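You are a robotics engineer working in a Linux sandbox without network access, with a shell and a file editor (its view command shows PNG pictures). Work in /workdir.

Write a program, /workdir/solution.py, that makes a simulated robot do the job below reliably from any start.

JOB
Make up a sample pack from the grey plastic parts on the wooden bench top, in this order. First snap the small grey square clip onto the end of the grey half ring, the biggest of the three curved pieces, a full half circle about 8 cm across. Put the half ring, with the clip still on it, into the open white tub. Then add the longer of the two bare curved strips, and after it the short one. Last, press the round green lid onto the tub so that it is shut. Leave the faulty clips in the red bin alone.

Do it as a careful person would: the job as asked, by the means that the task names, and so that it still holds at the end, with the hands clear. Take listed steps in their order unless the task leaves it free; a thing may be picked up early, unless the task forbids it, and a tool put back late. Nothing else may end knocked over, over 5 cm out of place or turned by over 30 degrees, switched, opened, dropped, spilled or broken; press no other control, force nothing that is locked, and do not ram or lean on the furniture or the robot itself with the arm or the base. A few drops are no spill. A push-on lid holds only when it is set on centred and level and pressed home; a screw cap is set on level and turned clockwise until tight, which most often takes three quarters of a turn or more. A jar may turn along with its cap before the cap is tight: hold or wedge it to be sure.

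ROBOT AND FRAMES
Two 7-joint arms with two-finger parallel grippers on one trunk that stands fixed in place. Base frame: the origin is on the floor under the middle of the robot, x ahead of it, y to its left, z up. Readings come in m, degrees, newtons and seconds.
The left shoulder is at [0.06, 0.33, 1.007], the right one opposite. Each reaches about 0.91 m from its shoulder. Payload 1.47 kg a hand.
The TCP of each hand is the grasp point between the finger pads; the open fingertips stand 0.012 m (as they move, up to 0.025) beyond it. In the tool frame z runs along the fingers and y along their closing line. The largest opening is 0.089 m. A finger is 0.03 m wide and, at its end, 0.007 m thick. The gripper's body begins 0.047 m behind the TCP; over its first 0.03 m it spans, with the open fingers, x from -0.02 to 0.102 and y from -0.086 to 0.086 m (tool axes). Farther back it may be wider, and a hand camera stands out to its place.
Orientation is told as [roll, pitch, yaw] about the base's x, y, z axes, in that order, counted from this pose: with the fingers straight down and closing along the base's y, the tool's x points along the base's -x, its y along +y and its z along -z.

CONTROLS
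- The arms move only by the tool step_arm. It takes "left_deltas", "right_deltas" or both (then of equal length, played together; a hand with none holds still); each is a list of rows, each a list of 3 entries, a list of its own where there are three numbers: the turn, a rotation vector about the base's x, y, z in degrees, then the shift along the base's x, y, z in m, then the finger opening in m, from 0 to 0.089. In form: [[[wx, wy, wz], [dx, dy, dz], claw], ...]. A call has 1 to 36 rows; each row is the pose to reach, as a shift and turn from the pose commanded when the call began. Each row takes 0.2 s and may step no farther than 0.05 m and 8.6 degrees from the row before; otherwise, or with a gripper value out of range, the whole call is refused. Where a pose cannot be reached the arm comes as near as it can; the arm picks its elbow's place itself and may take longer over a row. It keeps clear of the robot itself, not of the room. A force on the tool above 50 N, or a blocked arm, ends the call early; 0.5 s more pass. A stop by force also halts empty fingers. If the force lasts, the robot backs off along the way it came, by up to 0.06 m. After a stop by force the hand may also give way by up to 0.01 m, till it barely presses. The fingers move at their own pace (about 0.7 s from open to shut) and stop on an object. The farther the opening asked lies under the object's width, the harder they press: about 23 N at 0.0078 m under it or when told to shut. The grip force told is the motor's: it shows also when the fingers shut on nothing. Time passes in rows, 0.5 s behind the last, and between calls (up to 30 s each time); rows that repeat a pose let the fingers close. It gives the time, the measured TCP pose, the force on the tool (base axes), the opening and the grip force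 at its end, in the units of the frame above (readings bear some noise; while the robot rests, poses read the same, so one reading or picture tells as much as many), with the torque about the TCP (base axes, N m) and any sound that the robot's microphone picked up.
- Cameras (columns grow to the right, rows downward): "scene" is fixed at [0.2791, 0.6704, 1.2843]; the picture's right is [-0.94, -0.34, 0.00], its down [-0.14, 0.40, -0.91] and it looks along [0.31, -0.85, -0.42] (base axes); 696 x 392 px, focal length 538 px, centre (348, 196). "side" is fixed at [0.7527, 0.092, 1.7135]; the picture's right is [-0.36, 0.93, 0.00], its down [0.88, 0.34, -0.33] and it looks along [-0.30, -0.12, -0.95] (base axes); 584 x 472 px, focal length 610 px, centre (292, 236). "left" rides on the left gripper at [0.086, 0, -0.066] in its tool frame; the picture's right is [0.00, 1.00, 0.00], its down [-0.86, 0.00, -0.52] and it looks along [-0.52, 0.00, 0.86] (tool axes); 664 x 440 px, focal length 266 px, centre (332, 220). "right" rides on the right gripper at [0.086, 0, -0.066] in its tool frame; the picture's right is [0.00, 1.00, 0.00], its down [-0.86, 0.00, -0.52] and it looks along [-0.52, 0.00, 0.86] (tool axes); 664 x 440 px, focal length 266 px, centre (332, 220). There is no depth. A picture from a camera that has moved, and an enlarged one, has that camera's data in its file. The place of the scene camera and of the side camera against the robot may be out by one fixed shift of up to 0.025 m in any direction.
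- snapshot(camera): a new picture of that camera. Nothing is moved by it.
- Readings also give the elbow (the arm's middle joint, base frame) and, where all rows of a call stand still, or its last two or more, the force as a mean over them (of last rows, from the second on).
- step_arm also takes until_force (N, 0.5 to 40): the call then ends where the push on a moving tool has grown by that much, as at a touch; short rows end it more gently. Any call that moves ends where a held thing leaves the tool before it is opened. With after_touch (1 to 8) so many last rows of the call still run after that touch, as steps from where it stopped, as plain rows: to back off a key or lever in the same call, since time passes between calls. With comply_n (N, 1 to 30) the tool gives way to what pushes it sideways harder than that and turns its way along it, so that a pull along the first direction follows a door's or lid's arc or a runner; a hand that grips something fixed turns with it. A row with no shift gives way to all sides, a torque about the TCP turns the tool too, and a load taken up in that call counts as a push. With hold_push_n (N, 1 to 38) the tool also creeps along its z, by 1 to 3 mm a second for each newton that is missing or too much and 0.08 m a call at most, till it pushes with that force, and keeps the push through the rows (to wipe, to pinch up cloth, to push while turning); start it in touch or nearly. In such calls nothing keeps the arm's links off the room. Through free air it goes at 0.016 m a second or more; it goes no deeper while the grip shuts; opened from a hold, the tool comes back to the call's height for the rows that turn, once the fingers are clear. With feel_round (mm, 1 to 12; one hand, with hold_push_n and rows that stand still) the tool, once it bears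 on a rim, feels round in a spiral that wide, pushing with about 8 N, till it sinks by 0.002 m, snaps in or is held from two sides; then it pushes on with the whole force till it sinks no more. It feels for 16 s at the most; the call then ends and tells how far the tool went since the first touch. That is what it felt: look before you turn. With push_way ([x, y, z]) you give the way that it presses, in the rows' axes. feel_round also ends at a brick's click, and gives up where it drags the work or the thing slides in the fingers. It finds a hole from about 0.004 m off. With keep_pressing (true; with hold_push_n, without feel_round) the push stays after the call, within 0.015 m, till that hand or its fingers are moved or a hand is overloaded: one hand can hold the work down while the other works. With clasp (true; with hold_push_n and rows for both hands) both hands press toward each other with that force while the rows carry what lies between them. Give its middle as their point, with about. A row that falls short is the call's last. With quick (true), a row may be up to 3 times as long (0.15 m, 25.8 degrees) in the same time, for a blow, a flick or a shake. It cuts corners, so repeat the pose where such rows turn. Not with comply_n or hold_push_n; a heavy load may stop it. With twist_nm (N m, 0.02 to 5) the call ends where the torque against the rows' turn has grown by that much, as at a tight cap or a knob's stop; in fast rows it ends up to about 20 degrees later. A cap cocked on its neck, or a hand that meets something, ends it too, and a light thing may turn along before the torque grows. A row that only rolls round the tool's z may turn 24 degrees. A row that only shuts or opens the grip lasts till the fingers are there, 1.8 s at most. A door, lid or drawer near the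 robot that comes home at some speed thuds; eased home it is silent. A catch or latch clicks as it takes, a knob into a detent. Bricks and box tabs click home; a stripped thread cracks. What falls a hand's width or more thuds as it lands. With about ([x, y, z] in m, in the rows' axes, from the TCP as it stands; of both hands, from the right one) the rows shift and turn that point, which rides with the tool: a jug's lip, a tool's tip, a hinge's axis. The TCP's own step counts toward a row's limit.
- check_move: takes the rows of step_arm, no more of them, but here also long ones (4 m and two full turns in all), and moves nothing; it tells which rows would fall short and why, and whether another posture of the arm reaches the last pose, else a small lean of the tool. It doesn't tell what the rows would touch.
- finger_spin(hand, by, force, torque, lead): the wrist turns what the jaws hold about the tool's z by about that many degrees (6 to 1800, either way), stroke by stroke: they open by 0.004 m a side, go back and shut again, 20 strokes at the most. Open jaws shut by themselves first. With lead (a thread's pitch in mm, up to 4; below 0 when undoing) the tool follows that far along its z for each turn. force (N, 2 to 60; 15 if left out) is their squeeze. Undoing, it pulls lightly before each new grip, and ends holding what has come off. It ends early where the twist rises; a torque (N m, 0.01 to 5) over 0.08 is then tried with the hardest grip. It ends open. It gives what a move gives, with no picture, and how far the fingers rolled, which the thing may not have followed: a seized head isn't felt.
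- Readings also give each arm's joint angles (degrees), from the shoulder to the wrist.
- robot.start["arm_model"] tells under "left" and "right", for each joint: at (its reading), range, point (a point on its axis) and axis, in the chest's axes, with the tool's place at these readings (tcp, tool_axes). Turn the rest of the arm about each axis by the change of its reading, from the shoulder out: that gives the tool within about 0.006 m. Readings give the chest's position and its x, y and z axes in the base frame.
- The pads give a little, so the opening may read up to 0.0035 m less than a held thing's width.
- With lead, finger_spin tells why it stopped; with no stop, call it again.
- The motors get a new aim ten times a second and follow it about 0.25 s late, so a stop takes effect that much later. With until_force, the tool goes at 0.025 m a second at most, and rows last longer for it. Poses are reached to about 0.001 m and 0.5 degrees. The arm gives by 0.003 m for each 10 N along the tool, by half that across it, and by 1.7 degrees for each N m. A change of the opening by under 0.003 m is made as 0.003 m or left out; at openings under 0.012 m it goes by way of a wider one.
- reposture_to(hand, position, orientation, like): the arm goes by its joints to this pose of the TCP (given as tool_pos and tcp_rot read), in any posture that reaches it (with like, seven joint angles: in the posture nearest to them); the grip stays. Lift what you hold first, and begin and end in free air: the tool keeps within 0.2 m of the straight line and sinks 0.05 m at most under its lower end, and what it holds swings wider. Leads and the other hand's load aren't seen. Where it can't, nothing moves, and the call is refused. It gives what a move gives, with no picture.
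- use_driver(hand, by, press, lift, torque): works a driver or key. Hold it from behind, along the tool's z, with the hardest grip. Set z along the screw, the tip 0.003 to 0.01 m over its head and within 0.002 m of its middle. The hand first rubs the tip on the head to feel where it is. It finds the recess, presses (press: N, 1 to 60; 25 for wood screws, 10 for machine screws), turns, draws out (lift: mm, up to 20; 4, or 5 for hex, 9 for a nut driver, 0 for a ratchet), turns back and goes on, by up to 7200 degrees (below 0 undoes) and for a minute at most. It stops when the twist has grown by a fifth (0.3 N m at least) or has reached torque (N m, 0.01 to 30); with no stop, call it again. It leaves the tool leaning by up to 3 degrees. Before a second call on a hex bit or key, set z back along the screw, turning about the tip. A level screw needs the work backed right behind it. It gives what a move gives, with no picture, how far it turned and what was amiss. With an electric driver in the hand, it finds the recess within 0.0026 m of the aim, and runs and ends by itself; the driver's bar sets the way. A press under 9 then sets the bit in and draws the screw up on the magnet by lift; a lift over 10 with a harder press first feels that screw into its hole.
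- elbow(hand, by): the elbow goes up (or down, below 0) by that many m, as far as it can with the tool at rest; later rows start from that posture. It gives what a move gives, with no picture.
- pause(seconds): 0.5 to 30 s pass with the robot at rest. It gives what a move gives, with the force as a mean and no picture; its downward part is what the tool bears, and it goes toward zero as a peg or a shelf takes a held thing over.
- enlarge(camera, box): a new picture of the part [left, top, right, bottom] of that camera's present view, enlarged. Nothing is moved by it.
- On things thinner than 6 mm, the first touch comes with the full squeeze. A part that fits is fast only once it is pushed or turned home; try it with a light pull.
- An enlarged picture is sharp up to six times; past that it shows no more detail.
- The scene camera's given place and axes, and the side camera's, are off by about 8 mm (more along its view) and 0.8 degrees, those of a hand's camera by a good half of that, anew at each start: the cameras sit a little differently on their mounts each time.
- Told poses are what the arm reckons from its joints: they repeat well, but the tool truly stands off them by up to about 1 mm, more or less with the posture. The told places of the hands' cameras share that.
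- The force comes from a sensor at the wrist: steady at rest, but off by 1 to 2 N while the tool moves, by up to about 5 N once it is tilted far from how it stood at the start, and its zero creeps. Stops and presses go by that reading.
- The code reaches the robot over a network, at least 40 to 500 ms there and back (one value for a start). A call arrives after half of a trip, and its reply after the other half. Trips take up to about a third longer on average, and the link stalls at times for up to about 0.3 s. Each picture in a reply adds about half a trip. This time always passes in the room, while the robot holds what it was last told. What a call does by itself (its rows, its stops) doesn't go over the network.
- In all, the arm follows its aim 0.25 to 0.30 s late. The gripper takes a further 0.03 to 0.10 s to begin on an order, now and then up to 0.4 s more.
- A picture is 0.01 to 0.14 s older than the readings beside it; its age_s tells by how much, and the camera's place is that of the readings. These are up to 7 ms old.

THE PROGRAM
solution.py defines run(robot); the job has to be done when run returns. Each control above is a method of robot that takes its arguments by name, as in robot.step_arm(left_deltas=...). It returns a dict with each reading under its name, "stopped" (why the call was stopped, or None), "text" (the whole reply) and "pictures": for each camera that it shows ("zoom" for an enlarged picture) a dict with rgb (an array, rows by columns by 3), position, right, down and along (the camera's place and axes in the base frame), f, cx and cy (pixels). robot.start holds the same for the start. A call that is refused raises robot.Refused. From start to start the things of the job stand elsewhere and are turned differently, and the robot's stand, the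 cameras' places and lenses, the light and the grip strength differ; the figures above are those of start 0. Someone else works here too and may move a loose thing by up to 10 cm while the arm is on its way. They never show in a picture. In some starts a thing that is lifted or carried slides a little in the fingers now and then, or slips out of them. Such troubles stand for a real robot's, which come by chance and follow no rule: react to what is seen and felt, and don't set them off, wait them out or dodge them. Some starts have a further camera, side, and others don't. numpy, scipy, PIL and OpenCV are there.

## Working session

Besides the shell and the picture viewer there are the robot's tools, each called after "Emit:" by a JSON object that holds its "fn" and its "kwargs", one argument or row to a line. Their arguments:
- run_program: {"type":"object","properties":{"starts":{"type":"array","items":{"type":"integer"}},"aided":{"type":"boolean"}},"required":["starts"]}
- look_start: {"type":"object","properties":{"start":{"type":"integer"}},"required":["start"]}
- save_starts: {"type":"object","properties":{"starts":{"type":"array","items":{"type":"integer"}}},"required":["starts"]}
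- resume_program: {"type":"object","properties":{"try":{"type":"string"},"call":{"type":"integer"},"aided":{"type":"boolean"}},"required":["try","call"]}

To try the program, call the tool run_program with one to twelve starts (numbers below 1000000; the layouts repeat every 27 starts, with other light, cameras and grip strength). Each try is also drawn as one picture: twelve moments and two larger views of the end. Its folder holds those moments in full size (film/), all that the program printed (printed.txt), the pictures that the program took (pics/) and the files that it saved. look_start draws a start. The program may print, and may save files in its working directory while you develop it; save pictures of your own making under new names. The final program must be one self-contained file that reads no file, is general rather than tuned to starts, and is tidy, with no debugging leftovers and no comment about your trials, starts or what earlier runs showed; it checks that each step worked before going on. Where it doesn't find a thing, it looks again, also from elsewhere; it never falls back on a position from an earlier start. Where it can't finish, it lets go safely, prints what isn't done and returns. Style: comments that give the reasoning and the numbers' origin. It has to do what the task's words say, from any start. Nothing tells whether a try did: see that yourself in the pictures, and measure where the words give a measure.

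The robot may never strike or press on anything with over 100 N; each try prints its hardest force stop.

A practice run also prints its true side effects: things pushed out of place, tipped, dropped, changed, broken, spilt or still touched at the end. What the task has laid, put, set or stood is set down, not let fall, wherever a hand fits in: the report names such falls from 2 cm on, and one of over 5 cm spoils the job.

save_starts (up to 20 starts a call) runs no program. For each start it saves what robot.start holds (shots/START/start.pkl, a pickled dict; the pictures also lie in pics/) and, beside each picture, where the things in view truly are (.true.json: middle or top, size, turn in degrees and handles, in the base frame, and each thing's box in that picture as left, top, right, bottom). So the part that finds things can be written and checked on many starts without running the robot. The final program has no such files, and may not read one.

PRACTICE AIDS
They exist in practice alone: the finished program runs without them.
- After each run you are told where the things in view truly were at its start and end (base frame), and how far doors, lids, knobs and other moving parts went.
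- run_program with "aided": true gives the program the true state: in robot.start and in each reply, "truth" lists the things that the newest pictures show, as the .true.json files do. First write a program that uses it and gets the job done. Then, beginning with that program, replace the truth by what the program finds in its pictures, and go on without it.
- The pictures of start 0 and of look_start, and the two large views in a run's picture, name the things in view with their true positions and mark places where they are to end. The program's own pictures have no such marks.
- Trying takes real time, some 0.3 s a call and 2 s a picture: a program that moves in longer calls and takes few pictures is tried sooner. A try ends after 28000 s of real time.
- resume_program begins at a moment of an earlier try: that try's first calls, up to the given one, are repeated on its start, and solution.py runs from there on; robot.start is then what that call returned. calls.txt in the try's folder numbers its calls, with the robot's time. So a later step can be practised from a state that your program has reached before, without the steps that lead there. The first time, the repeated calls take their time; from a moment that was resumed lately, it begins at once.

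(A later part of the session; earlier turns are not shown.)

```bash
cd /workdir && wc -l src/*.py && cat mk.sh && cat src/10_motion.py
```

```text
  304 src/10_motion.py
  182 src/20_bench.py
  211 src/30_parts.py
  111 src/40_find.py
  101 src/50_model.py
  108 src/60_grips.py
  318 src/70_worker.py
  447 src/80_job.py
   22 src/85_run.py
   91 src/90_dev.py
 1895 total
#!/bin/bash
# mk.sh [RUN CALL] : development build, optionally replaying an earlier try up to a call
cd /workdir; cat src/*.py > solution.py
A=""; [ -n "$1" ] && A=", '$(ls -d /workdir/runs/$1* | head -1)', $2"
printf "\n_run = run\ndef run(robot):\n    _run(Tape(robot$A))\n" >> solution.py
python3 -c "import ast;ast.parse(open('solution.py').read())"
import functools
import itertools

import cv2
import numpy as np
from scipy.optimize import least_squares
from scipy.spatial.transform import Rotation
from scipy.stats import siegelslopes

HANDS = ("left", "right")
SIDE = {"left": 1.0, "right": -1.0}
OTHER = {"left": "right", "right": "left"}
EX, EY, EZ = np.eye(3)
DOWN = np.diag([-1.0, 1.0, -1.0])  # tool axes at orientation [0, 0, 0]
WIDE = 0.089                       # largest opening
TIP = 0.0252                       # nearly shut fingertips beyond the TCP (data sheet: 0.025)


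class Trouble(Exception):
    """A step did not work out; whoever catches this looks again or gives up."""


def unit(v):
    return np.asarray(v, float) / np.linalg.norm(v)


def turn(axis, degrees):
    return Rotation.from_rotvec(unit(axis) * degrees, degrees=True).as_matrix()


def rotvec(R):
    return Rotation.from_matrix(R).as_rotvec(degrees=True)


def from_rotvec(w):
    return Rotation.from_rotvec(w, degrees=True).as_matrix()


def wrap(degrees):
    return (degrees + 180.0) % 360.0 - 180.0


def heading(v):
    return float(np.degrees(np.arctan2(v[1], v[0])))


def level(degrees):
    """The horizontal unit vector with this heading."""
    return np.array([np.cos(np.radians(degrees)), np.sin(np.radians(degrees)), 0.0])


def circle(radius, count):
    a = np.linspace(0.0, 2.0 * np.pi, count, endpoint=False)
    return radius * np.column_stack([np.cos(a), np.sin(a), 0.0 * a])


def downward(yaw, pitch=0.0):
    """Fingers down, the hand's camera looking along yaw; pitch swings the fingers that way."""
    return turn(EZ, yaw) @ turn(EY, -pitch) @ DOWN


class Pose:
    """A rigid placement: pose(points) maps points out of its frame, a * b chains two."""

    def __init__(self, p=(0.0, 0.0, 0.0), R=np.eye(3)):
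        self.p, self.R = np.array(p, float), np.array(R, float)

    def __call__(self, points):
        return np.asarray(points, float) @ self.R.T + self.p

    def __mul__(self, other):
        return Pose(self(other.p), self.R @ other.R)

    def inv(self):
        return Pose(-self.R.T @ self.p, self.R.T)

    def shifted(self, d):
        return Pose(self.p + d, self.R)

    def near(self, other, metres, degrees):
        return (np.linalg.norm(self.p - other.p) < metres
                and np.linalg.norm(rotvec(self.R @ other.R.T)) < degrees)

    def nudged(self, x):
        """Shifted by x[:3] (mm) and turned by x[3:] (degrees), both in its own axes."""
        return self * Pose(np.asarray(x[:3]) / 1000.0, from_rotvec(x[3:]))


def camera_pose(picture):
    axes = np.column_stack([picture["right"], picture["down"], picture["along"]])
    return Pose(picture["position"], Rotation.from_matrix(axes).as_matrix())


class Arm:
    """Reach and wrist roll of one arm, from the link lengths in the robot's arm model."""

    def __init__(self, start, hand):
        model = start["arm_model"][hand]
        joints = np.array(model["point"])
        self.side = SIDE[hand]
        self.shoulder = np.array(start["chest position"]) + joints[0]
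        self.span = np.linalg.norm(joints[3] - joints[0]) + np.linalg.norm(joints[5] - joints[3])
        back = np.array(model["tool_axes"])[2]
        to_wrist = joints[5] - np.array(model["tcp"])
        self.behind = -to_wrist @ back
        self.aside = np.linalg.norm(to_wrist + self.behind * back)

    def shoulder_in_tool(self, pose):
        return pose.inv()(self.shoulder) + self.behind * EZ

    def spare(self, pose):
        """Reach left over at this pose; the wrist joint can sit anywhere round the tool's axis."""
        s = self.shoulder_in_tool(pose)
        return self.span - np.hypot(np.hypot(s[0], s[1]) - self.aside, s[2])

    def roll(self, pose):
        """About what the last joint reads at this pose; it stops at +-175 degrees."""
        return wrap(180.0 + self.side * heading(self.shoulder_in_tool(pose)))

    def headroom(self, pose):
        """How far the wrist keeps from the bench's two ends, where a lamp and a fan stand as tall.

        The hands' cameras look down and cannot map those, so both corners are kept out of.
        """
        x, y, _ = pose.p - self.behind * pose.R[:, 2]
        return max(0.56 - x, 0.28 - y) if self.side > 0.0 else max(0.66 - x, 0.36 + y)

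    def ease(self, pose):
        """Below 0 where the arm cannot take the pose; a degree of roll counts as a millimetre."""
        return min(self.spare(pose) - 0.004, (162.0 - abs(self.roll(pose))) / 1000.0,
                   0.004 + 0.25 * self.headroom(pose))

    def posture(self, pose):
        """Joint angles that say "elbow up, arm toward its wrist, last joint within its range"."""
        wrist = pose.p - self.behind * pose.R[:, 2]
        return [-self.side * heading(wrist - self.shoulder), 25.0, 0.0, 90.0, 0.0, 60.0,
                float(np.clip(self.roll(pose), -160.0, 160.0))]


class View:
    """A hand camera's picture and where it was taken (camera: x right, y down, z along the view)."""

    def __init__(self, picture, hand, tool, mount, opening):
        self.rgb = np.asarray(picture["rgb"])
        self.f = picture["f"]
        # OpenCV counts from a pixel's middle, the camera's data from its corner.
        self.centre = np.array([picture["cx"], picture["cy"]]) - 0.5
        self.hand, self.tool, self.opening = hand, tool, opening
        self.blockers = []  # the corners of anything besides its own fingers that is in the way
        self.remount(mount)

    def remount(self, mount):
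        self.mount = mount
        self.camera = self.tool * mount
        self.to_camera = self.camera.inv()

    def project(self, points):
        q = self.to_camera(points)
        return self.centre + self.f * q[..., :2] / np.maximum(q[..., 2:], 1e-3)

    def rays(self, pixels):
        xy = (np.asarray(pixels, float) - self.centre) / self.f
        return np.concatenate([xy, np.ones_like(xy[..., :1])], -1) @ self.camera.R.T

    def on_plane(self, pixels, z):
        d = self.rays(pixels)
        return self.camera.p + d * ((z - self.camera.p[2]) / d[..., 2:])

    def sample(self, image, points, outside=0.0):
        """The values of an image (of this view's size) at points in the room."""
        return sample(image, self.project(points), outside)


def sample(image, pixels, outside=0.0):
    uv = np.asarray(pixels, np.float32)
    count = uv.size // 2
    rows = np.resize(uv, (count // 1024 + 1, 1024, 2))  # remap takes no side over 32767
    values = cv2.remap(image, rows, None, cv2.INTER_LINEAR, borderValue=(outside,) * 4)
    return values.reshape((-1,) + image.shape[2:])[:count].reshape(uv.shape[:-1] + image.shape[2:])


class Rig:
    """The robot with its latest readings, moved by absolute poses."""

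    def __init__(self, robot):
        self.robot = robot
        self.now = dict(robot.start)
        self.arm = {h: Arm(robot.start, h) for h in HANDS}
        self.claw = {h: min(WIDE, self.opening(h)) for h in HANDS}
        self.lens = robot.start["pictures"]
        self.mount = {h: self.pose(h).inv() * camera_pose(self.lens[h]) for h in HANDS}
        self.still = True
        self.sounds = []
        self.held = {}  # hand: (thing, its pose in the tool's frame)
        self.lost = {}  # thing: where it was when it slipped out of the fingers

    def call(self, control, **arguments):
        reply = getattr(self.robot, control)(**arguments)
        self.now.update(reply)
        self.still = control in ("pause", "snapshot", "enlarge")
        self.sounds += [line for line in reply["text"].splitlines() if line.startswith("heard")]
        debug_call(self, control, arguments, reply)  #DEV
        self.check_holds()
        return reply

    def check_holds(self):
        """Empty fingers read 0; the thinnest thing held, a strip's bulge, keeps them 3 mm apart."""
        for hand, (thing, grip) in list(self.held.items()):
            if self.opening(hand) < 0.001:
                del self.held[hand]
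                self.lost[thing] = (self.pose(hand) * grip)(thing.middle)
                raise Trouble(f"the {thing.name} is not in the fingers")

    def pose(self, hand):
        R = Rotation.from_euler("xyz", self.now[hand + "_tcp_rot"], degrees=True).as_matrix()
        return Pose(self.now[hand + "_tool_pos"], R @ DOWN)

    def opening(self, hand):
        return self.now[hand + "_opening"]

    def joints(self, hand):
        return self.now[hand + "_joint angles"]

    def force(self, hand):
        return np.array(self.now[hand + "_wrist_force"])

    def heard_snap(self):
        """Whether something has snapped home since this was last asked."""
        sounds, self.sounds = " ".join(self.sounds), []
        return "snap" in sounds or "click" in sounds

    def rest(self):
        """Lets the arms settle: the reading at a move's end can be a millimetre short."""
        if not self.still:
            self.call("pause", seconds=0.5)

    def move(self, goals, step=0.04, hold=0, **options):
        """Moves hands along straight lines to {hand: pose}; true if nothing stopped them."""
        ways = {h: (rotvec(goal.R @ self.pose(h).R.T), goal.p - self.pose(h).p)
                for h, goal in goals.items()}
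        rows = int(np.ceil(max(max(np.linalg.norm(d) / step, np.linalg.norm(w) / 8.0, 1.0)
                               for w, d in ways.values())))
        for first in range(0, rows, 36 - hold):  # a call takes 36 rows
            shares = [k / rows for k in range(1, min(36 - hold, rows - first) + 1)]
            shares += shares[-1:] * (hold if first + len(shares) == rows else 0)
            deltas = {h + "_deltas": [[(w * s).tolist(), (d * s).tolist(), self.claw[h]]
                                      for s in shares] for h, (w, d) in ways.items()}
            if self.call("step_arm", **deltas, **options)["stopped"]:
                return False
        return True

    def travel(self, hand, goal):
        """Goes through free air, rolling the way round that keeps the last joint off its stops."""
        now = self.pose(hand)
        spin = SIDE[hand] * (self.joints(hand)[6] - self.arm[hand].roll(goal))
        if abs(spin) > 120.0:
            self.go(hand, Pose((now.p + goal.p) / 2.0, now.R @ turn(EZ, spin / 2.0)))
        self.go(hand, goal)
        if not self.pose(hand).near(goal, 0.02, 6.0):
            self.unwind(hand, goal)

    def unwind(self, hand, goal):
        """Goes to a pose by the joints, which gets an arm out of a corner it has wound itself into."""
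        angles = Rotation.from_matrix(goal.R @ DOWN).as_euler("xyz", degrees=True)
        self.call("reposture_to", hand=hand, position=goal.p.tolist(),
                  orientation=angles.tolist(), like=self.arm[hand].posture(goal))

    def settle(self, hand, goal):
        """Gets closer than the millimetre to which one move is good, by asking for the rest."""
        for _ in range(4):
            if not self.go(hand, goal, hold=3, step=0.01) or self.pose(hand).near(goal, 0.0004, 0.6):
                break

    def go(self, hand, goal, **options):
        return self.move({hand: goal}, **options)

    def shift(self, hand, d, **options):
        return self.go(hand, self.pose(hand).shifted(d), **options)

    def grip(self, hand, opening):
        self.claw[hand] = float(np.clip(opening, 0.0, WIDE))
        self.call("step_arm", **{hand + "_deltas": [[[0, 0, 0], [0, 0, 0], self.claw[hand]]] * 2})

    def view(self, hand, picture=None):
        """The hand's camera where it is now; without a new picture it is only good to aim with."""
        return View(picture or self.lens[hand], hand, self.pose(hand), self.mount[hand], self.opening(hand))

    def look(self, hand):
        self.rest()
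        view = self.view(hand, self.call("snapshot", camera=hand)["pictures"][hand])
        debug_view(view)  #DEV
        return view

    def zoom(self, hand, point, times=6.0):
        """An enlarged picture round a point in the room."""
        self.rest()
        whole = self.view(hand)
        size = np.array(whole.rgb.shape[1::-1])
        half = size / times / 2.0
        middle = np.clip(whole.project(point), half, size - half)
        box = np.round(np.concatenate([middle - half, middle + half])).astype(int).tolist()
        view = self.view(hand, self.call("enlarge", camera=hand, box=box)["pictures"]["zoom"])
        debug_view(view)  #DEV
        return view
```

```bash
cd /workdir && cat runs/023_start0/log.txt | head -50; cat runs/023_start0/calls.txt | head -30; cat runs/023_start0/printed.txt | tail -30
```

```text
   #1 t2 step_  l [0.4495, 0.1704, 1.1271] [0.0, 0.0, 20.0] F[-0.2, 0.2, 0.2] op0.0887/0 q[62, -12, -34, 101, -7, 89, -131]  
   #2 t3 repos  l [0.4496, 0.1697, 1.1266] [-0.1, 0.1, 20.0] F[-0.1, 0.0, 0.2] op0.0887/0 q[25, -10, -2, 101, 0, 88, -137]  
   #3 t5 step_  r [0.4503, -0.1695, 1.1268] [-0.1, 0.2, -19.9] F[0.1, 0.0, 0.0] op0.0887/0 q[52, -11, -26, 101, -4, 89, -133]  
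   #4 t6 repos  r [0.4501, -0.1699, 1.1273] [0.0, 0.1, -19.8] F[0.1, -0.1, 0.2] op0.0887/0 q[25, -9, -2, 101, 0, 88, -137]  
   #8 t10 step_  l [0.5152, 0.0094, 1.0952] [0.1, 0.1, 45.1] F[0.0, 0.3, -0.1] op0.0000/19 q[32, 17, 4, 73, -1, 89, -99]  
   #9 t14 step_ {'until_force': 4.0} l [0.5144, 0.0104, 1.0203] [0.0, 0.1, 45.0] F[-0.3, 0.0, 0.2] op0.0000/19 q[31, 15, 4, 88, -1, 76, -99]  
   #10 t22 step_ {'until_force': 3.0} l [0.5151, 0.0099, 0.9505] [-0.1, -0.3, 45.0] F[-0.1, 0.0, 0.1] op0.0000/19 q[31, 17, 4, 97, -1, 64, -98]  
   #11 t24 step_  l [0.5152, 0.0103, 1.1241] [0.2, -0.1, 45.0] F[0.2, 0.0, -0.2] op0.0000/19 q[30, 19, 6, 66, -2, 94, -98]  
   #12 t26 step_  l [0.4504, 0.1691, 1.1272] [-0.1, 0.4, 19.8] F[-0.2, -0.1, -0.1] op0.0000/18 q[21, -9, 1, 100, 0, 88, -138]  
   #13 t29 step_  r [0.6346, -0.092, 1.0954] [0.0, 0.0, -45.0] F[0.0, -0.2, 0.3] op0.0000/17 q[23, 38, -3, 41, 1, 100, -113]  
   #14 t32 step_ {'until_force': 4.0} r [0.6351, -0.0918, 1.0199] [0.0, 0.0, -45.0] F[0.1, -0.1, 0.2] op0.0000/16 q[24, 31, -2, 65, 1, 83, -113]  
   #15 t40 step_ {'until_force': 3.0} r [0.6351, -0.0919, 0.95] [0.0, 0.0, -45.0] F[0.3, 0.1, 0.1] op0.0000/17 q[23, 31, -1, 76, 1, 71, -113]  
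   #16 t42 step_  r [0.6341, -0.0925, 1.1134] [0.2, 0.0, -45.0] F[0.4, 0.2, 0.1] op0.0000/16 q[22, 47, 0, 22, 0, 110, -112]  ['right hand out of reach, approached as far as the arm can: row 5 (row 5: the arm is stretched; short by 0.013 m and 0.0 degrees)']
   #17 t45 step_  r [0.4505, -0.1701, 1.1262] [-0.1, 0.0, -20.1] F[0.3, -0.1, 0.3] op0.0000/17 q[24, -9, -2, 101, 0, 88, -137]  
[17] touch 0.96 []
[17] TROUBLE the bench top cannot be felt
1 1.5 s step_arm
2 3.2 s reposture_to
3 4.6 s step_arm
4 6.1 s reposture_to
5 7.3 s pause
6 7.6 s snapshot
7 7.9 s snapshot
8 10.4 s step_arm
9 14.2 s step_arm
10 22.1 s step_arm
11 23.8 s step_arm
12 26.3 s step_arm
13 28.6 s step_arm
14 32.4 s step_arm
15 40.1 s step_arm
16 41.9 s step_arm
17 44.8 s step_arm
Starting afresh: the bench top cannot be felt
Traceback (most recent call last):
  File "solution.py", line 1899, in run
    _run(Tape(robot))
    ~~~~^^^^^^^^^^^^^
  File "solution.py", line 1797, in run
    job.let_go()
    ~~~~~~~~~~^^
  File "solution.py", line 1292, in let_go
    self.rise(*HANDS)
    ~~~~~~~~~^^^^^^^^
  File "solution.py", line 1048, in rise
    goals = {h: self.above(h, self.rig.pose(h)) for h in hands}
                ~~~~~~~~~~^^^^^^^^^^^^^^^^^^^^^
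  File "solution.py", line 1045, in above
    return pose.shifted(EZ * max(self.z + SAFE - pose(points)[:, 2].min(), 0.0))
                                 ~~~~~~~^~~~~~
TypeError: unsupported operand type(s) for +: 'NoneType' and 'float'
```

```bash
cd /workdir && cat src/20_bench.py src/30_parts.py
```

```text
# ---------------------------------------------------------------- the bench and the cameras

def hand_boxes(opening):
    """The gripper as boxes (low corner, high corner) in its tool frame, measured in pictures."""
    gap, out = opening / 2.0, TIP - 0.012 * (opening / WIDE) ** 3  # open fingers stand further back
    boxes = [((-0.026, -0.053, -0.155), (0.026, 0.053, -0.048)),   # body
             ((-0.057, -0.030, -0.123), (-0.026, 0.030, -0.082)),  # motor
             ((0.070, -0.016, -0.102), (0.110, 0.016, -0.064))]    # camera
    for x, y0, y1, z0, z1 in ((0.016, 0.0, 0.0065, 0.0, 0.041),    # pad
                              (0.009, 0.0, 0.013, 0.009, 0.044),   # its carrier
                              (0.014, 0.0, 0.020, 0.044, 0.050),   # links, widening upward
                              (0.014, 0.0, 0.028, 0.050, 0.057),
                              (0.007, 0.0, 0.040, 0.057, 0.060),
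                              (0.007, 0.0, 0.052, 0.060, 0.075)):
        y1 = min(gap + y1, 0.086)
        boxes += [((-x, gap + y0, out - z1), (x, y1, out - z0)),
                  ((-x, -y1, out - z1), (x, -gap - y0, out - z0))]
    return boxes


def corners(box):
    return np.array([[box[i][0], box[j][1], box[k][2]] for i in (0, 1) for j in (0, 1) for k in (0, 1)])


@functools.lru_cache
def hand_points(opening):
    """Points every 4 mm along the edges of the gripper's boxes."""
    return np.concatenate([np.linspace(a, b, int(np.abs(a - b).max() / 0.004) + 2)
                           for box in hand_boxes(opening)
                           for a, b in itertools.combinations(corners(box), 2) if np.sum(a != b) == 1])


def hand_hulls(tool, opening, margin):
    return [tool(corners((np.add(low, -margin), np.add(high, margin)))) for low, high in hand_boxes(opening)]


def fill_hull(mask, pixels):
    hull = cv2.convexHull(np.clip(pixels, -5000, 5000).astype(np.float32))
    cv2.fillConvexPoly(mask, np.round(hull * 16).astype(np.int32), 1, shift=4)


def past_fingers(view, margin=0.004):
    """1 where the view is not covered by the hand's own fingers or by its known blockers."""
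    mask = np.zeros(view.rgb.shape[:2], np.uint8)
    for points in hand_hulls(view.tool, view.opening, margin)[3:] + view.blockers:
        if view.to_camera(points)[:, 2].max() > 0.0:
            fill_hull(mask, view.project(points))
    return 1.0 - mask.astype(np.float32)


def shades(view):
    """Brightness, red against blue, and green against both, as logarithms.

    A shadow or the exposure moves only the first, and a colour cast only adds a constant.
    """
    if not hasattr(view, "shades"):
        r, g, b = cv2.split(np.log(cv2.GaussianBlur(view.rgb.astype(np.float32), (0, 0), 0.6) + 6.0))
        view.shades = cv2.merge([(r + g + b) / 3.0, r - b, g - (r + b) / 2.0])
    return view.shades


class Grid:
    """A raster on a level plane: rows run along x, columns along y."""

    def __init__(self, low, high, cell):
        self.low, self.cell = np.array(low[:2], float), cell
        self.shape = tuple(np.round((np.array(high[:2]) - self.low) / cell).astype(int))

    def points(self, z):
        i, j = np.indices(self.shape)
        return np.dstack([self.low[0] + i * self.cell, self.low[1] + j * self.cell,
                          np.full(self.shape, z)])

    def point(self, index, z):
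        return np.append(self.low + np.asarray(index) * self.cell, z)

    def pixels(self, points):
        """Column and row, as OpenCV wants them."""
        return ((np.asarray(points)[..., :2] - self.low) / self.cell)[..., ::-1]


AHEAD = ((0.35, -0.60), (1.05, 0.60))  # what the two arms can reach in front of the robot


def wood_colour(views):
    """The commonest warm colour in these views: the bench top's, under this light and camera."""
    colours = np.concatenate([shades(v)[::3, ::3].reshape(-1, 3) for v in views])
    colours = colours[(colours[:, 0] > np.percentile(colours[:, 0], 40)), 1:]
    counts, warm, green = np.histogram2d(*colours.T, bins=(55, 30), range=((0.1, 1.2), (-0.3, 0.3)))
    counts = cv2.GaussianBlur(counts, (0, 0), 1.5) * np.clip(warm[:-1, None] / 0.4, 0.0, 1.0) ** 3
    i, j = np.unravel_index(counts.argmax(), counts.shape)
    return np.array([warm[i], green[j]]) + 0.01


def woodness(view, wood):
    """1 where the view shows bare wood, lit or shaded."""
    off = cv2.GaussianBlur(shades(view), (0, 0), 0.8)[..., 1:] - wood
    return ((np.abs(off[..., 0]) < 0.13) & (np.abs(off[..., 1]) < 0.08)) * past_fingers(view)


def grain(view, wood, points, blur):
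    """The wood's grain as seen on a plane, evened out in brightness, and where it is seen."""
    bare = view.sample(woodness(view, wood), points) > 0.99
    light = view.sample(shades(view), points)[..., 0]
    weight = bare.astype(np.float32)

    def smooth(sigma):
        return cv2.GaussianBlur(light * weight, (0, 0), sigma) / (
            cv2.GaussianBlur(weight, (0, 0), sigma) + 1e-4)

    # Clipping keeps the edges of the arms' moving shadows from outweighing the grain.
    return np.clip(smooth(blur) - smooth(4.0 * blur), -0.03, 0.03) * weight, bare


def rough_height(views, wood):
    """The height at which the two hands' pictures agree on where there is wood."""
    grid = Grid(*AHEAD, 0.005)
    layers = [(woodness(v, wood[v.hand]), past_fingers(v)) for v in views]
    heights, scores = np.arange(0.60, 1.0, 0.003), []
    for z in heights:
        points = grid.points(z)
        (a, seen_a), (b, seen_b) = [[v.sample(m, points) for m in pair] for v, pair in zip(views, layers)]
        both = (seen_a > 0.99) & (seen_b > 0.99)
        a, b = [m - cv2.GaussianBlur(m, (0, 0), 4.0) for m in (a, b)]
        scores.append(np.sum(a * b * both) / (np.sqrt(np.sum(a * a * both) * np.sum(b * b * both)) + 1e-6))
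    return float(heights[np.argmax(scores)])


def grain_matches(views, wood, z, search):
    """Patches of grain found in two views each: (first view, second view, pixels, pixels)."""
    grid, half = Grid(*AHEAD, 0.001), 20
    points = grid.points(z)
    flat = [grain(v, wood[v.hand], points, 1.0) for v in views]
    matches = []
    for a in range(len(views)):
        for b in range(a):
            share = cv2.blur((flat[a][1] & flat[b][1]).astype(np.float32), (2 * half + 1,) * 2)
            here, there, reach = [], [], half + search
            for i in range(reach, grid.shape[0] - reach, 30):
                for j in range(reach, grid.shape[1] - reach, 30):
                    if share[i, j] < 0.9:
                        continue
                    score = cv2.matchTemplate(flat[b][0][i - reach:i + reach + 1, j - reach:j + reach + 1],
                                              flat[a][0][i - half:i + half + 1, j - half:j + half + 1],
                                              cv2.TM_CCOEFF_NORMED)
                    m, n = np.unravel_index(score.argmax(), score.shape)
                    if score[m, n] < 0.55 or not (0 < m < 2 * search and 0 < n < 2 * search):
                        continue
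                    here.append(points[i, j])
                    there.append(grid.point((i + m - search + crest(score[m - 1:m + 2, n]),
                                             j + n - search + crest(score[m, n - 1:n + 2])), z))
            if here:
                matches.append((a, b, views[a].project(np.array(here)), views[b].project(np.array(there))))
    return matches


def crest(three):
    """Where a parabola through three values peaks, counted from the middle one."""
    return 0.5 * (three[0] - three[2]) / np.minimum(three[0] - 2.0 * three[1] + three[2], -1e-9)


def calibrate(views, wood, z):
    """Finds both cameras' true mounts: all views must show the same grain at the bench's height."""
    told, x = {v.hand: v.mount for v in views}, np.zeros(12)

    def misfit(x):
        for v in views:
            v.remount(told[v.hand].nudged(x[:6] if v.hand == "left" else x[6:]))
        # Two arms' poses agree less well than two poses of one arm, so such pairs count less.
        gaps = [(views[a].on_plane(p, z) - views[b].on_plane(q, z))[:, :2].ravel()
                * (2500.0 if views[a].hand == views[b].hand else 1500.0) for a, b, p, q in matches]
        return np.concatenate(gaps + [x / np.tile([5.0, 5.0, 5.0, 0.5, 0.5, 0.5], 2)])

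    for search in (18, 4):
        matches = grain_matches(views, wood, z, search)
        x = least_squares(misfit, x, loss="soft_l1").x
        x = least_squares(misfit, x, loss="cauchy").x
        misfit(x)
    r = misfit(x)[:-12]; log('calib', sum(len(m[2]) for m in matches), np.median(np.abs(r)) / 2.5, np.round(x, 1).tolist())  #DEV
    return {v.hand: v.mount for v in views}


# ---------------------------------------------------------------- the grey parts, seen closely

class Strip:
    """A curved strip with a straight tail, standing on edge; sizes measured in enlarged pictures.

    Its frame lies at the tail's root, half way up: x runs out along the tail, y toward the middle
    of the curve. A strip that lies on its other edge has its z pointing down.
    """
    TAIL, HIGH = 0.0125, 0.0074
    POST = 0.002  # as an obstacle, every thing is a set of round posts with this radius
    SECTION = np.array([(-0.70, 3.25), (-0.35, 3.70), (0.45, 3.70), (0.70, 3.30)]) / 1000.0  # (y, z)

    def __init__(self, name, radius, arc):
        self.name, self.radius, self.arc = name, radius, arc
        self.length = radius * np.radians(arc)
        self.centre = np.array([0.0, radius, 0.0])
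        self.halfway = (self.length - self.TAIL) / 2.0
        self.middle = self.stations(self.halfway)[0][0]
        self.posts = self.stations(np.arange(-self.TAIL, self.length, 0.002))[0]

    def stations(self, s):
        """Points at these lengths along the curve (below 0: on the tail), with tangents and normals."""
        s = np.atleast_1d(np.asarray(s, float))
        a = np.maximum(s, 0.0) / self.radius
        along = np.column_stack([np.cos(a), -np.sin(a), 0.0 * a])
        inward = np.column_stack([np.sin(a), np.cos(a), 0.0 * a])
        return self.centre - self.radius * inward - np.minimum(s, 0.0)[:, None] * EX, along, inward

    def frame(self, s):
        """A frame like the strip's own, moved along it to this station."""
        point, along, inward = [v[0] for v in self.stations(s)]
        return Pose(point, np.column_stack([along, inward, EZ]))

    def twins(self, pose):
        """Lying on its other edge it covers nearly the same curve, but with the tail at the far end."""
        middle = self.frame(self.halfway)
        return [pose, pose * middle * Pose(R=turn(EY, 180.0)) * middle.inv()]

    def edges(self, eye, until=None):
        """Points on its outline as seen from eye, and the outline's direction at each."""
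        s = np.arange(0.0005 - self.TAIL, self.length if until is None else until, 0.001)
        points, along, inward = self.stations(s)
        y, z = np.concatenate([self.SECTION, self.SECTION * (1, -1)]).T
        rim = points[:, None] + inward[:, None] * y[:, None] + EZ * z[:, None]
        across = np.einsum("skc,sc->sk", rim, np.cross(along, points - eye))
        sides = [rim[np.arange(len(s)), pick] for pick in (across.argmax(1), across.argmin(1))]
        # The tip's far edge closes the outline; the inner face is hollowed by 0.3 mm.
        far = 0.0004 if (eye[1] < 0.0) == (eye[0] > self.TAIL) else -0.0007
        tip = [(self.TAIL, far, z) for z in np.linspace(-0.0022, 0.0022, 8)]
        if eye[0] > self.TAIL:
            tip_end = [(self.TAIL, y, -np.sign(eye[2]) * self.HIGH / 2.0) for y in (-2e-4, 0.0, 2e-4, 4e-4)]
        else:
            tip_end = np.zeros((0, 3))
        return (np.concatenate(sides + [tip, tip_end]),
                np.concatenate([along, along, np.tile(EZ, (8, 1)), np.tile(EY, (len(tip_end), 1))]))


RING = Strip("half ring", 0.0335, 180.0)
LONG = Strip("long strip", 0.0339, 97.0)
SHORT = Strip("short strip", 0.022, 66.0)


class Clip:
    """The square clip. Its frame lies in the middle of its mouth: x points out, z to the slots."""
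    name, LONG, HIGH, POST = "clip", 0.0141, 0.0044, 0.010
    middle = -EX * LONG / 2.0
    posts = middle[None]
    # Edges of its left half that show from above and in front, in mm, measured in enlarged pictures.
    LINES = [((0.0, 6.09, -2.19), (0.0, 7.1, -2.19), 3),          # foot of the side rail
             ((0.0, 7.26, -1.93), (0.0, 7.26, 1.01), 3),
             ((-0.38, 4.82, -1.73), (-0.38, 5.73, -1.73), 2),      # wall beside the mouth
             ((-0.68, 3.94, -1.42), (-0.68, 3.94, 0.81), 3),
             ((-0.76, 0.51, 1.09), (-0.76, 3.45, 1.09), 4),        # lip of the slotted plate
             ((-1.45, 4.92, 1.73), (-1.45, 5.48, 1.73), 2),         # outer slot
             ((-2.23, 4.62, 1.73), (-11.67, 4.62, 1.73), 8),
             ((-2.64, 1.29, 1.73), (-11.37, 1.29, 1.73), 6),         # inner slot
             ((-2.64, 2.15, 1.73), (-11.37, 2.15, 1.73), 6),
             ((-2.07, 1.57, 1.73), (-2.07, 1.88, 1.73), 2),
             ((-11.98, 1.57, 1.73), (-11.98, 1.88, 1.73), 2),
             ((-13.33, 0.51, 1.73), (-13.33, 3.45, 1.73), 4),        # closed end
             ((-14.11, 6.14, 2.19), (-14.11, 6.6, 2.19), 2)]
    # From anywhere else only the top's edges count, and those are the same from both ends.
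    TOP = LINES[6:11] + [((-1.0, 7.26, 2.19), (-13.1, 7.26, 2.19), 6),
                         ((-0.76, 0.51, 1.73), (-0.76, 3.45, 1.73), 4), LINES[11]]

    def edges(self, eye, until=None):
        lines = self.LINES if eye[0] > 0.4 * eye[2] and abs(eye[1]) < 0.25 * eye[0] else self.TOP
        points = np.concatenate([np.linspace(a, b, n) for a, b, n in lines]) / 1000.0
        along = np.concatenate([np.tile(unit(np.subtract(b, a)), (n, 1)) for a, b, n in lines])
        return np.concatenate([points, points * (1, -1, 1)]), np.concatenate([along, along])


class Round:
    """A thing like a blunt cone that reaches from low to high; its frame lies on the bench under it."""

    def __init__(self, name, foot, top, low, high):
        self.name, self.foot, self.top, self.LOW, self.HIGH, self.POST = name, foot, top, low, high, top
        self.middle, self.posts = np.zeros(3), np.zeros((1, 3))

    def outline(self, eyes, count):
        """The top's edge where the side faces away from the eye, else the foot's; and the ways out."""
        out = circle(1.0, count)
        facing = eyes @ out.T - self.foot > eyes[..., 2:] * (self.top - self.foot) / self.HIGH
        return np.where(facing[..., None], out * self.foot + EZ * self.LOW, out * self.top + EZ * self.HIGH), out

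    def edges(self, eye, until=None):
        points, out = self.outline(eye, 72)
        near = points[:, 2] < self.HIGH  # there the top's edge shows as well
        return (np.concatenate([points, out[near] * self.top + EZ * self.HIGH]),
                np.cross(EZ, np.concatenate([out, out[near]])))


CLIP = Clip()
TUB = Round("tub", 0.043, 0.050, 0.0, 0.075)
LID = Round("lid", 0.055, 0.055, 0.0, 0.009)
COVERED = Round("covered tub", 0.055, 0.055, 0.0695, 0.0785)  # from above, only its lid shows


def slopes(view, blur):
    """How brightness and warmth change across and down the picture; a step of 1 gives about 1."""
    s = cv2.GaussianBlur(shades(view)[..., :2], (0, 0), blur) * np.float32([1.0, 1.5])
    gain = 1.25 * np.hypot(blur, 1.0)
    return np.dstack([cv2.Sobel(s, -1, 1, 0, ksize=1), cv2.Sobel(s, -1, 0, 1, ksize=1)]) * np.float32(gain)


def contrast(slope, pixels, normals):
    g = sample(slope, pixels)
    return np.linalg.norm(g[..., :2] * normals[..., :1] + g[..., 2:] * normals[..., 1:], axis=-1)


def project_edges(view, points, along):
    """Edge points in the picture, and the unit normal to the edge at each."""
    pixels = view.project(points)
    d = view.project(points + 1e-4 * along) - pixels
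    return pixels, np.stack([-d[..., 1], d[..., 0]], -1) / (np.linalg.norm(d, axis=-1, keepdims=True) + 1e-9)


def seen_edges(view, part, pose, until):
    points, along = part.edges(pose.inv()(view.camera.p), until)
    if isinstance(part, Round):
        seen = view.sample(past_fingers(view), pose(points)) > 0.99
        return points[seen], along[seen]
    return points, along


def support(view, part, pose):
    """From 0 to 1: how strong the picture's edges are along a part's outline at this pose."""
    points, along = seen_edges(view, part, pose, None)
    edges = project_edges(view, pose(points), along @ pose.R.T)
    return float(np.tanh(contrast(slopes(view, 0.7), *edges) / 0.25).mean())


def best_of(views, part, pose, spans, steps, pivot=Pose(), until=None):
    """Tries a lattice of shifts (mm) and turns (degrees) about a pivot in the part's frame.

    Gives the pose whose edges lie best on edges in the pictures; the nearer one wins a tie.
    """
    axes = [np.linspace(-span, span, 2 * round(span / step) + 1) for span, step in zip(spans, steps)]
    nudges = np.stack(np.meshgrid(*axes), -1).reshape(-1, 6)
    base = pose * pivot
    p, R = base(nudges[:, :3] / 1000.0), base.R @ from_rotvec(nudges[:, 3:])
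    score = -0.02 * np.sum((nudges / np.maximum(spans, 1.0)) ** 2, 1)
    for view in views:
        points, along = seen_edges(view, part, pose, until)
        points, along, slope = pivot.inv()(points), along @ pivot.R, slopes(view, 2.0)
        for k in range(0, len(p), 5000):
            turned = R[k:k + 5000].transpose(0, 2, 1)
            edges = project_edges(view, points @ turned + p[k:k + 5000, None], along @ turned)
            score[k:k + 5000] += np.tanh(contrast(slope, *edges) / 0.25).mean(1)
    return Pose(p[score.argmax()], R[score.argmax()]) * pivot.inv()


def fit(views, part, pose, leeway, until=None, reaches=(7.0, 4.0, 2.5)):
    """Draws a pose onto the nearest edges; leeway (mm, degrees) says how freely each axis may move.

    Gives the pose and the share of its edge points that lie on an edge in the pictures.
    """
    maps = [slopes(v, 0.7) for v in views]
    x = np.zeros(6)
    for reach in reaches:
        steps, found = np.arange(-reach, reach + 0.1, 0.5), []
        for view, slope in zip(views, maps):
            now = pose.nudged(x)
            points, along = seen_edges(view, part, now, until)
            if not len(points):
                continue
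            pixels, normals = project_edges(view, now(points), along @ now.R.T)
            profile = contrast(slope, pixels[:, None] + steps[:, None] * normals[:, None], normals[:, None])
            peak = (profile[:, 1:-1] >= profile[:, :-2]) & (profile[:, 1:-1] > profile[:, 2:])
            k = 1 + (peak * np.sqrt(profile[:, 1:-1]) / (1.0 + (steps[1:-1] / reach) ** 2)).argmax(1)
            three = np.take_along_axis(profile, k[:, None] + [-1, 0, 1], 1).T
            offset = steps[k] + 0.5 * np.clip(crest(three), -1.0, 1.0)
            found.append((view, points, pixels + offset[:, None] * normals, normals,
                          np.clip(three[1] / 0.15 - 0.3, 0.0, 1.0) * peak.any(1)))

        if not found:
            return pose, 0.0

        def gaps(x):
            now = pose.nudged(x)
            return np.concatenate([np.sum((v.project(now(q)) - at) * n, 1) for v, q, at, n, _ in found])

        def misfit(x):
            # Stray edges lose their pull beyond a few pixels; the leeway never does.
            return np.append(weights * np.arctan(gaps(x) * 2.5 / reach) * reach / 2.5, x / leeway)

        weights = np.concatenate([f[-1] for f in found])
        x = least_squares(misfit, x).x
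    return pose.nudged(x), float(np.mean((weights > 0.3) & (np.abs(gaps(x)) < 1.5)))
```

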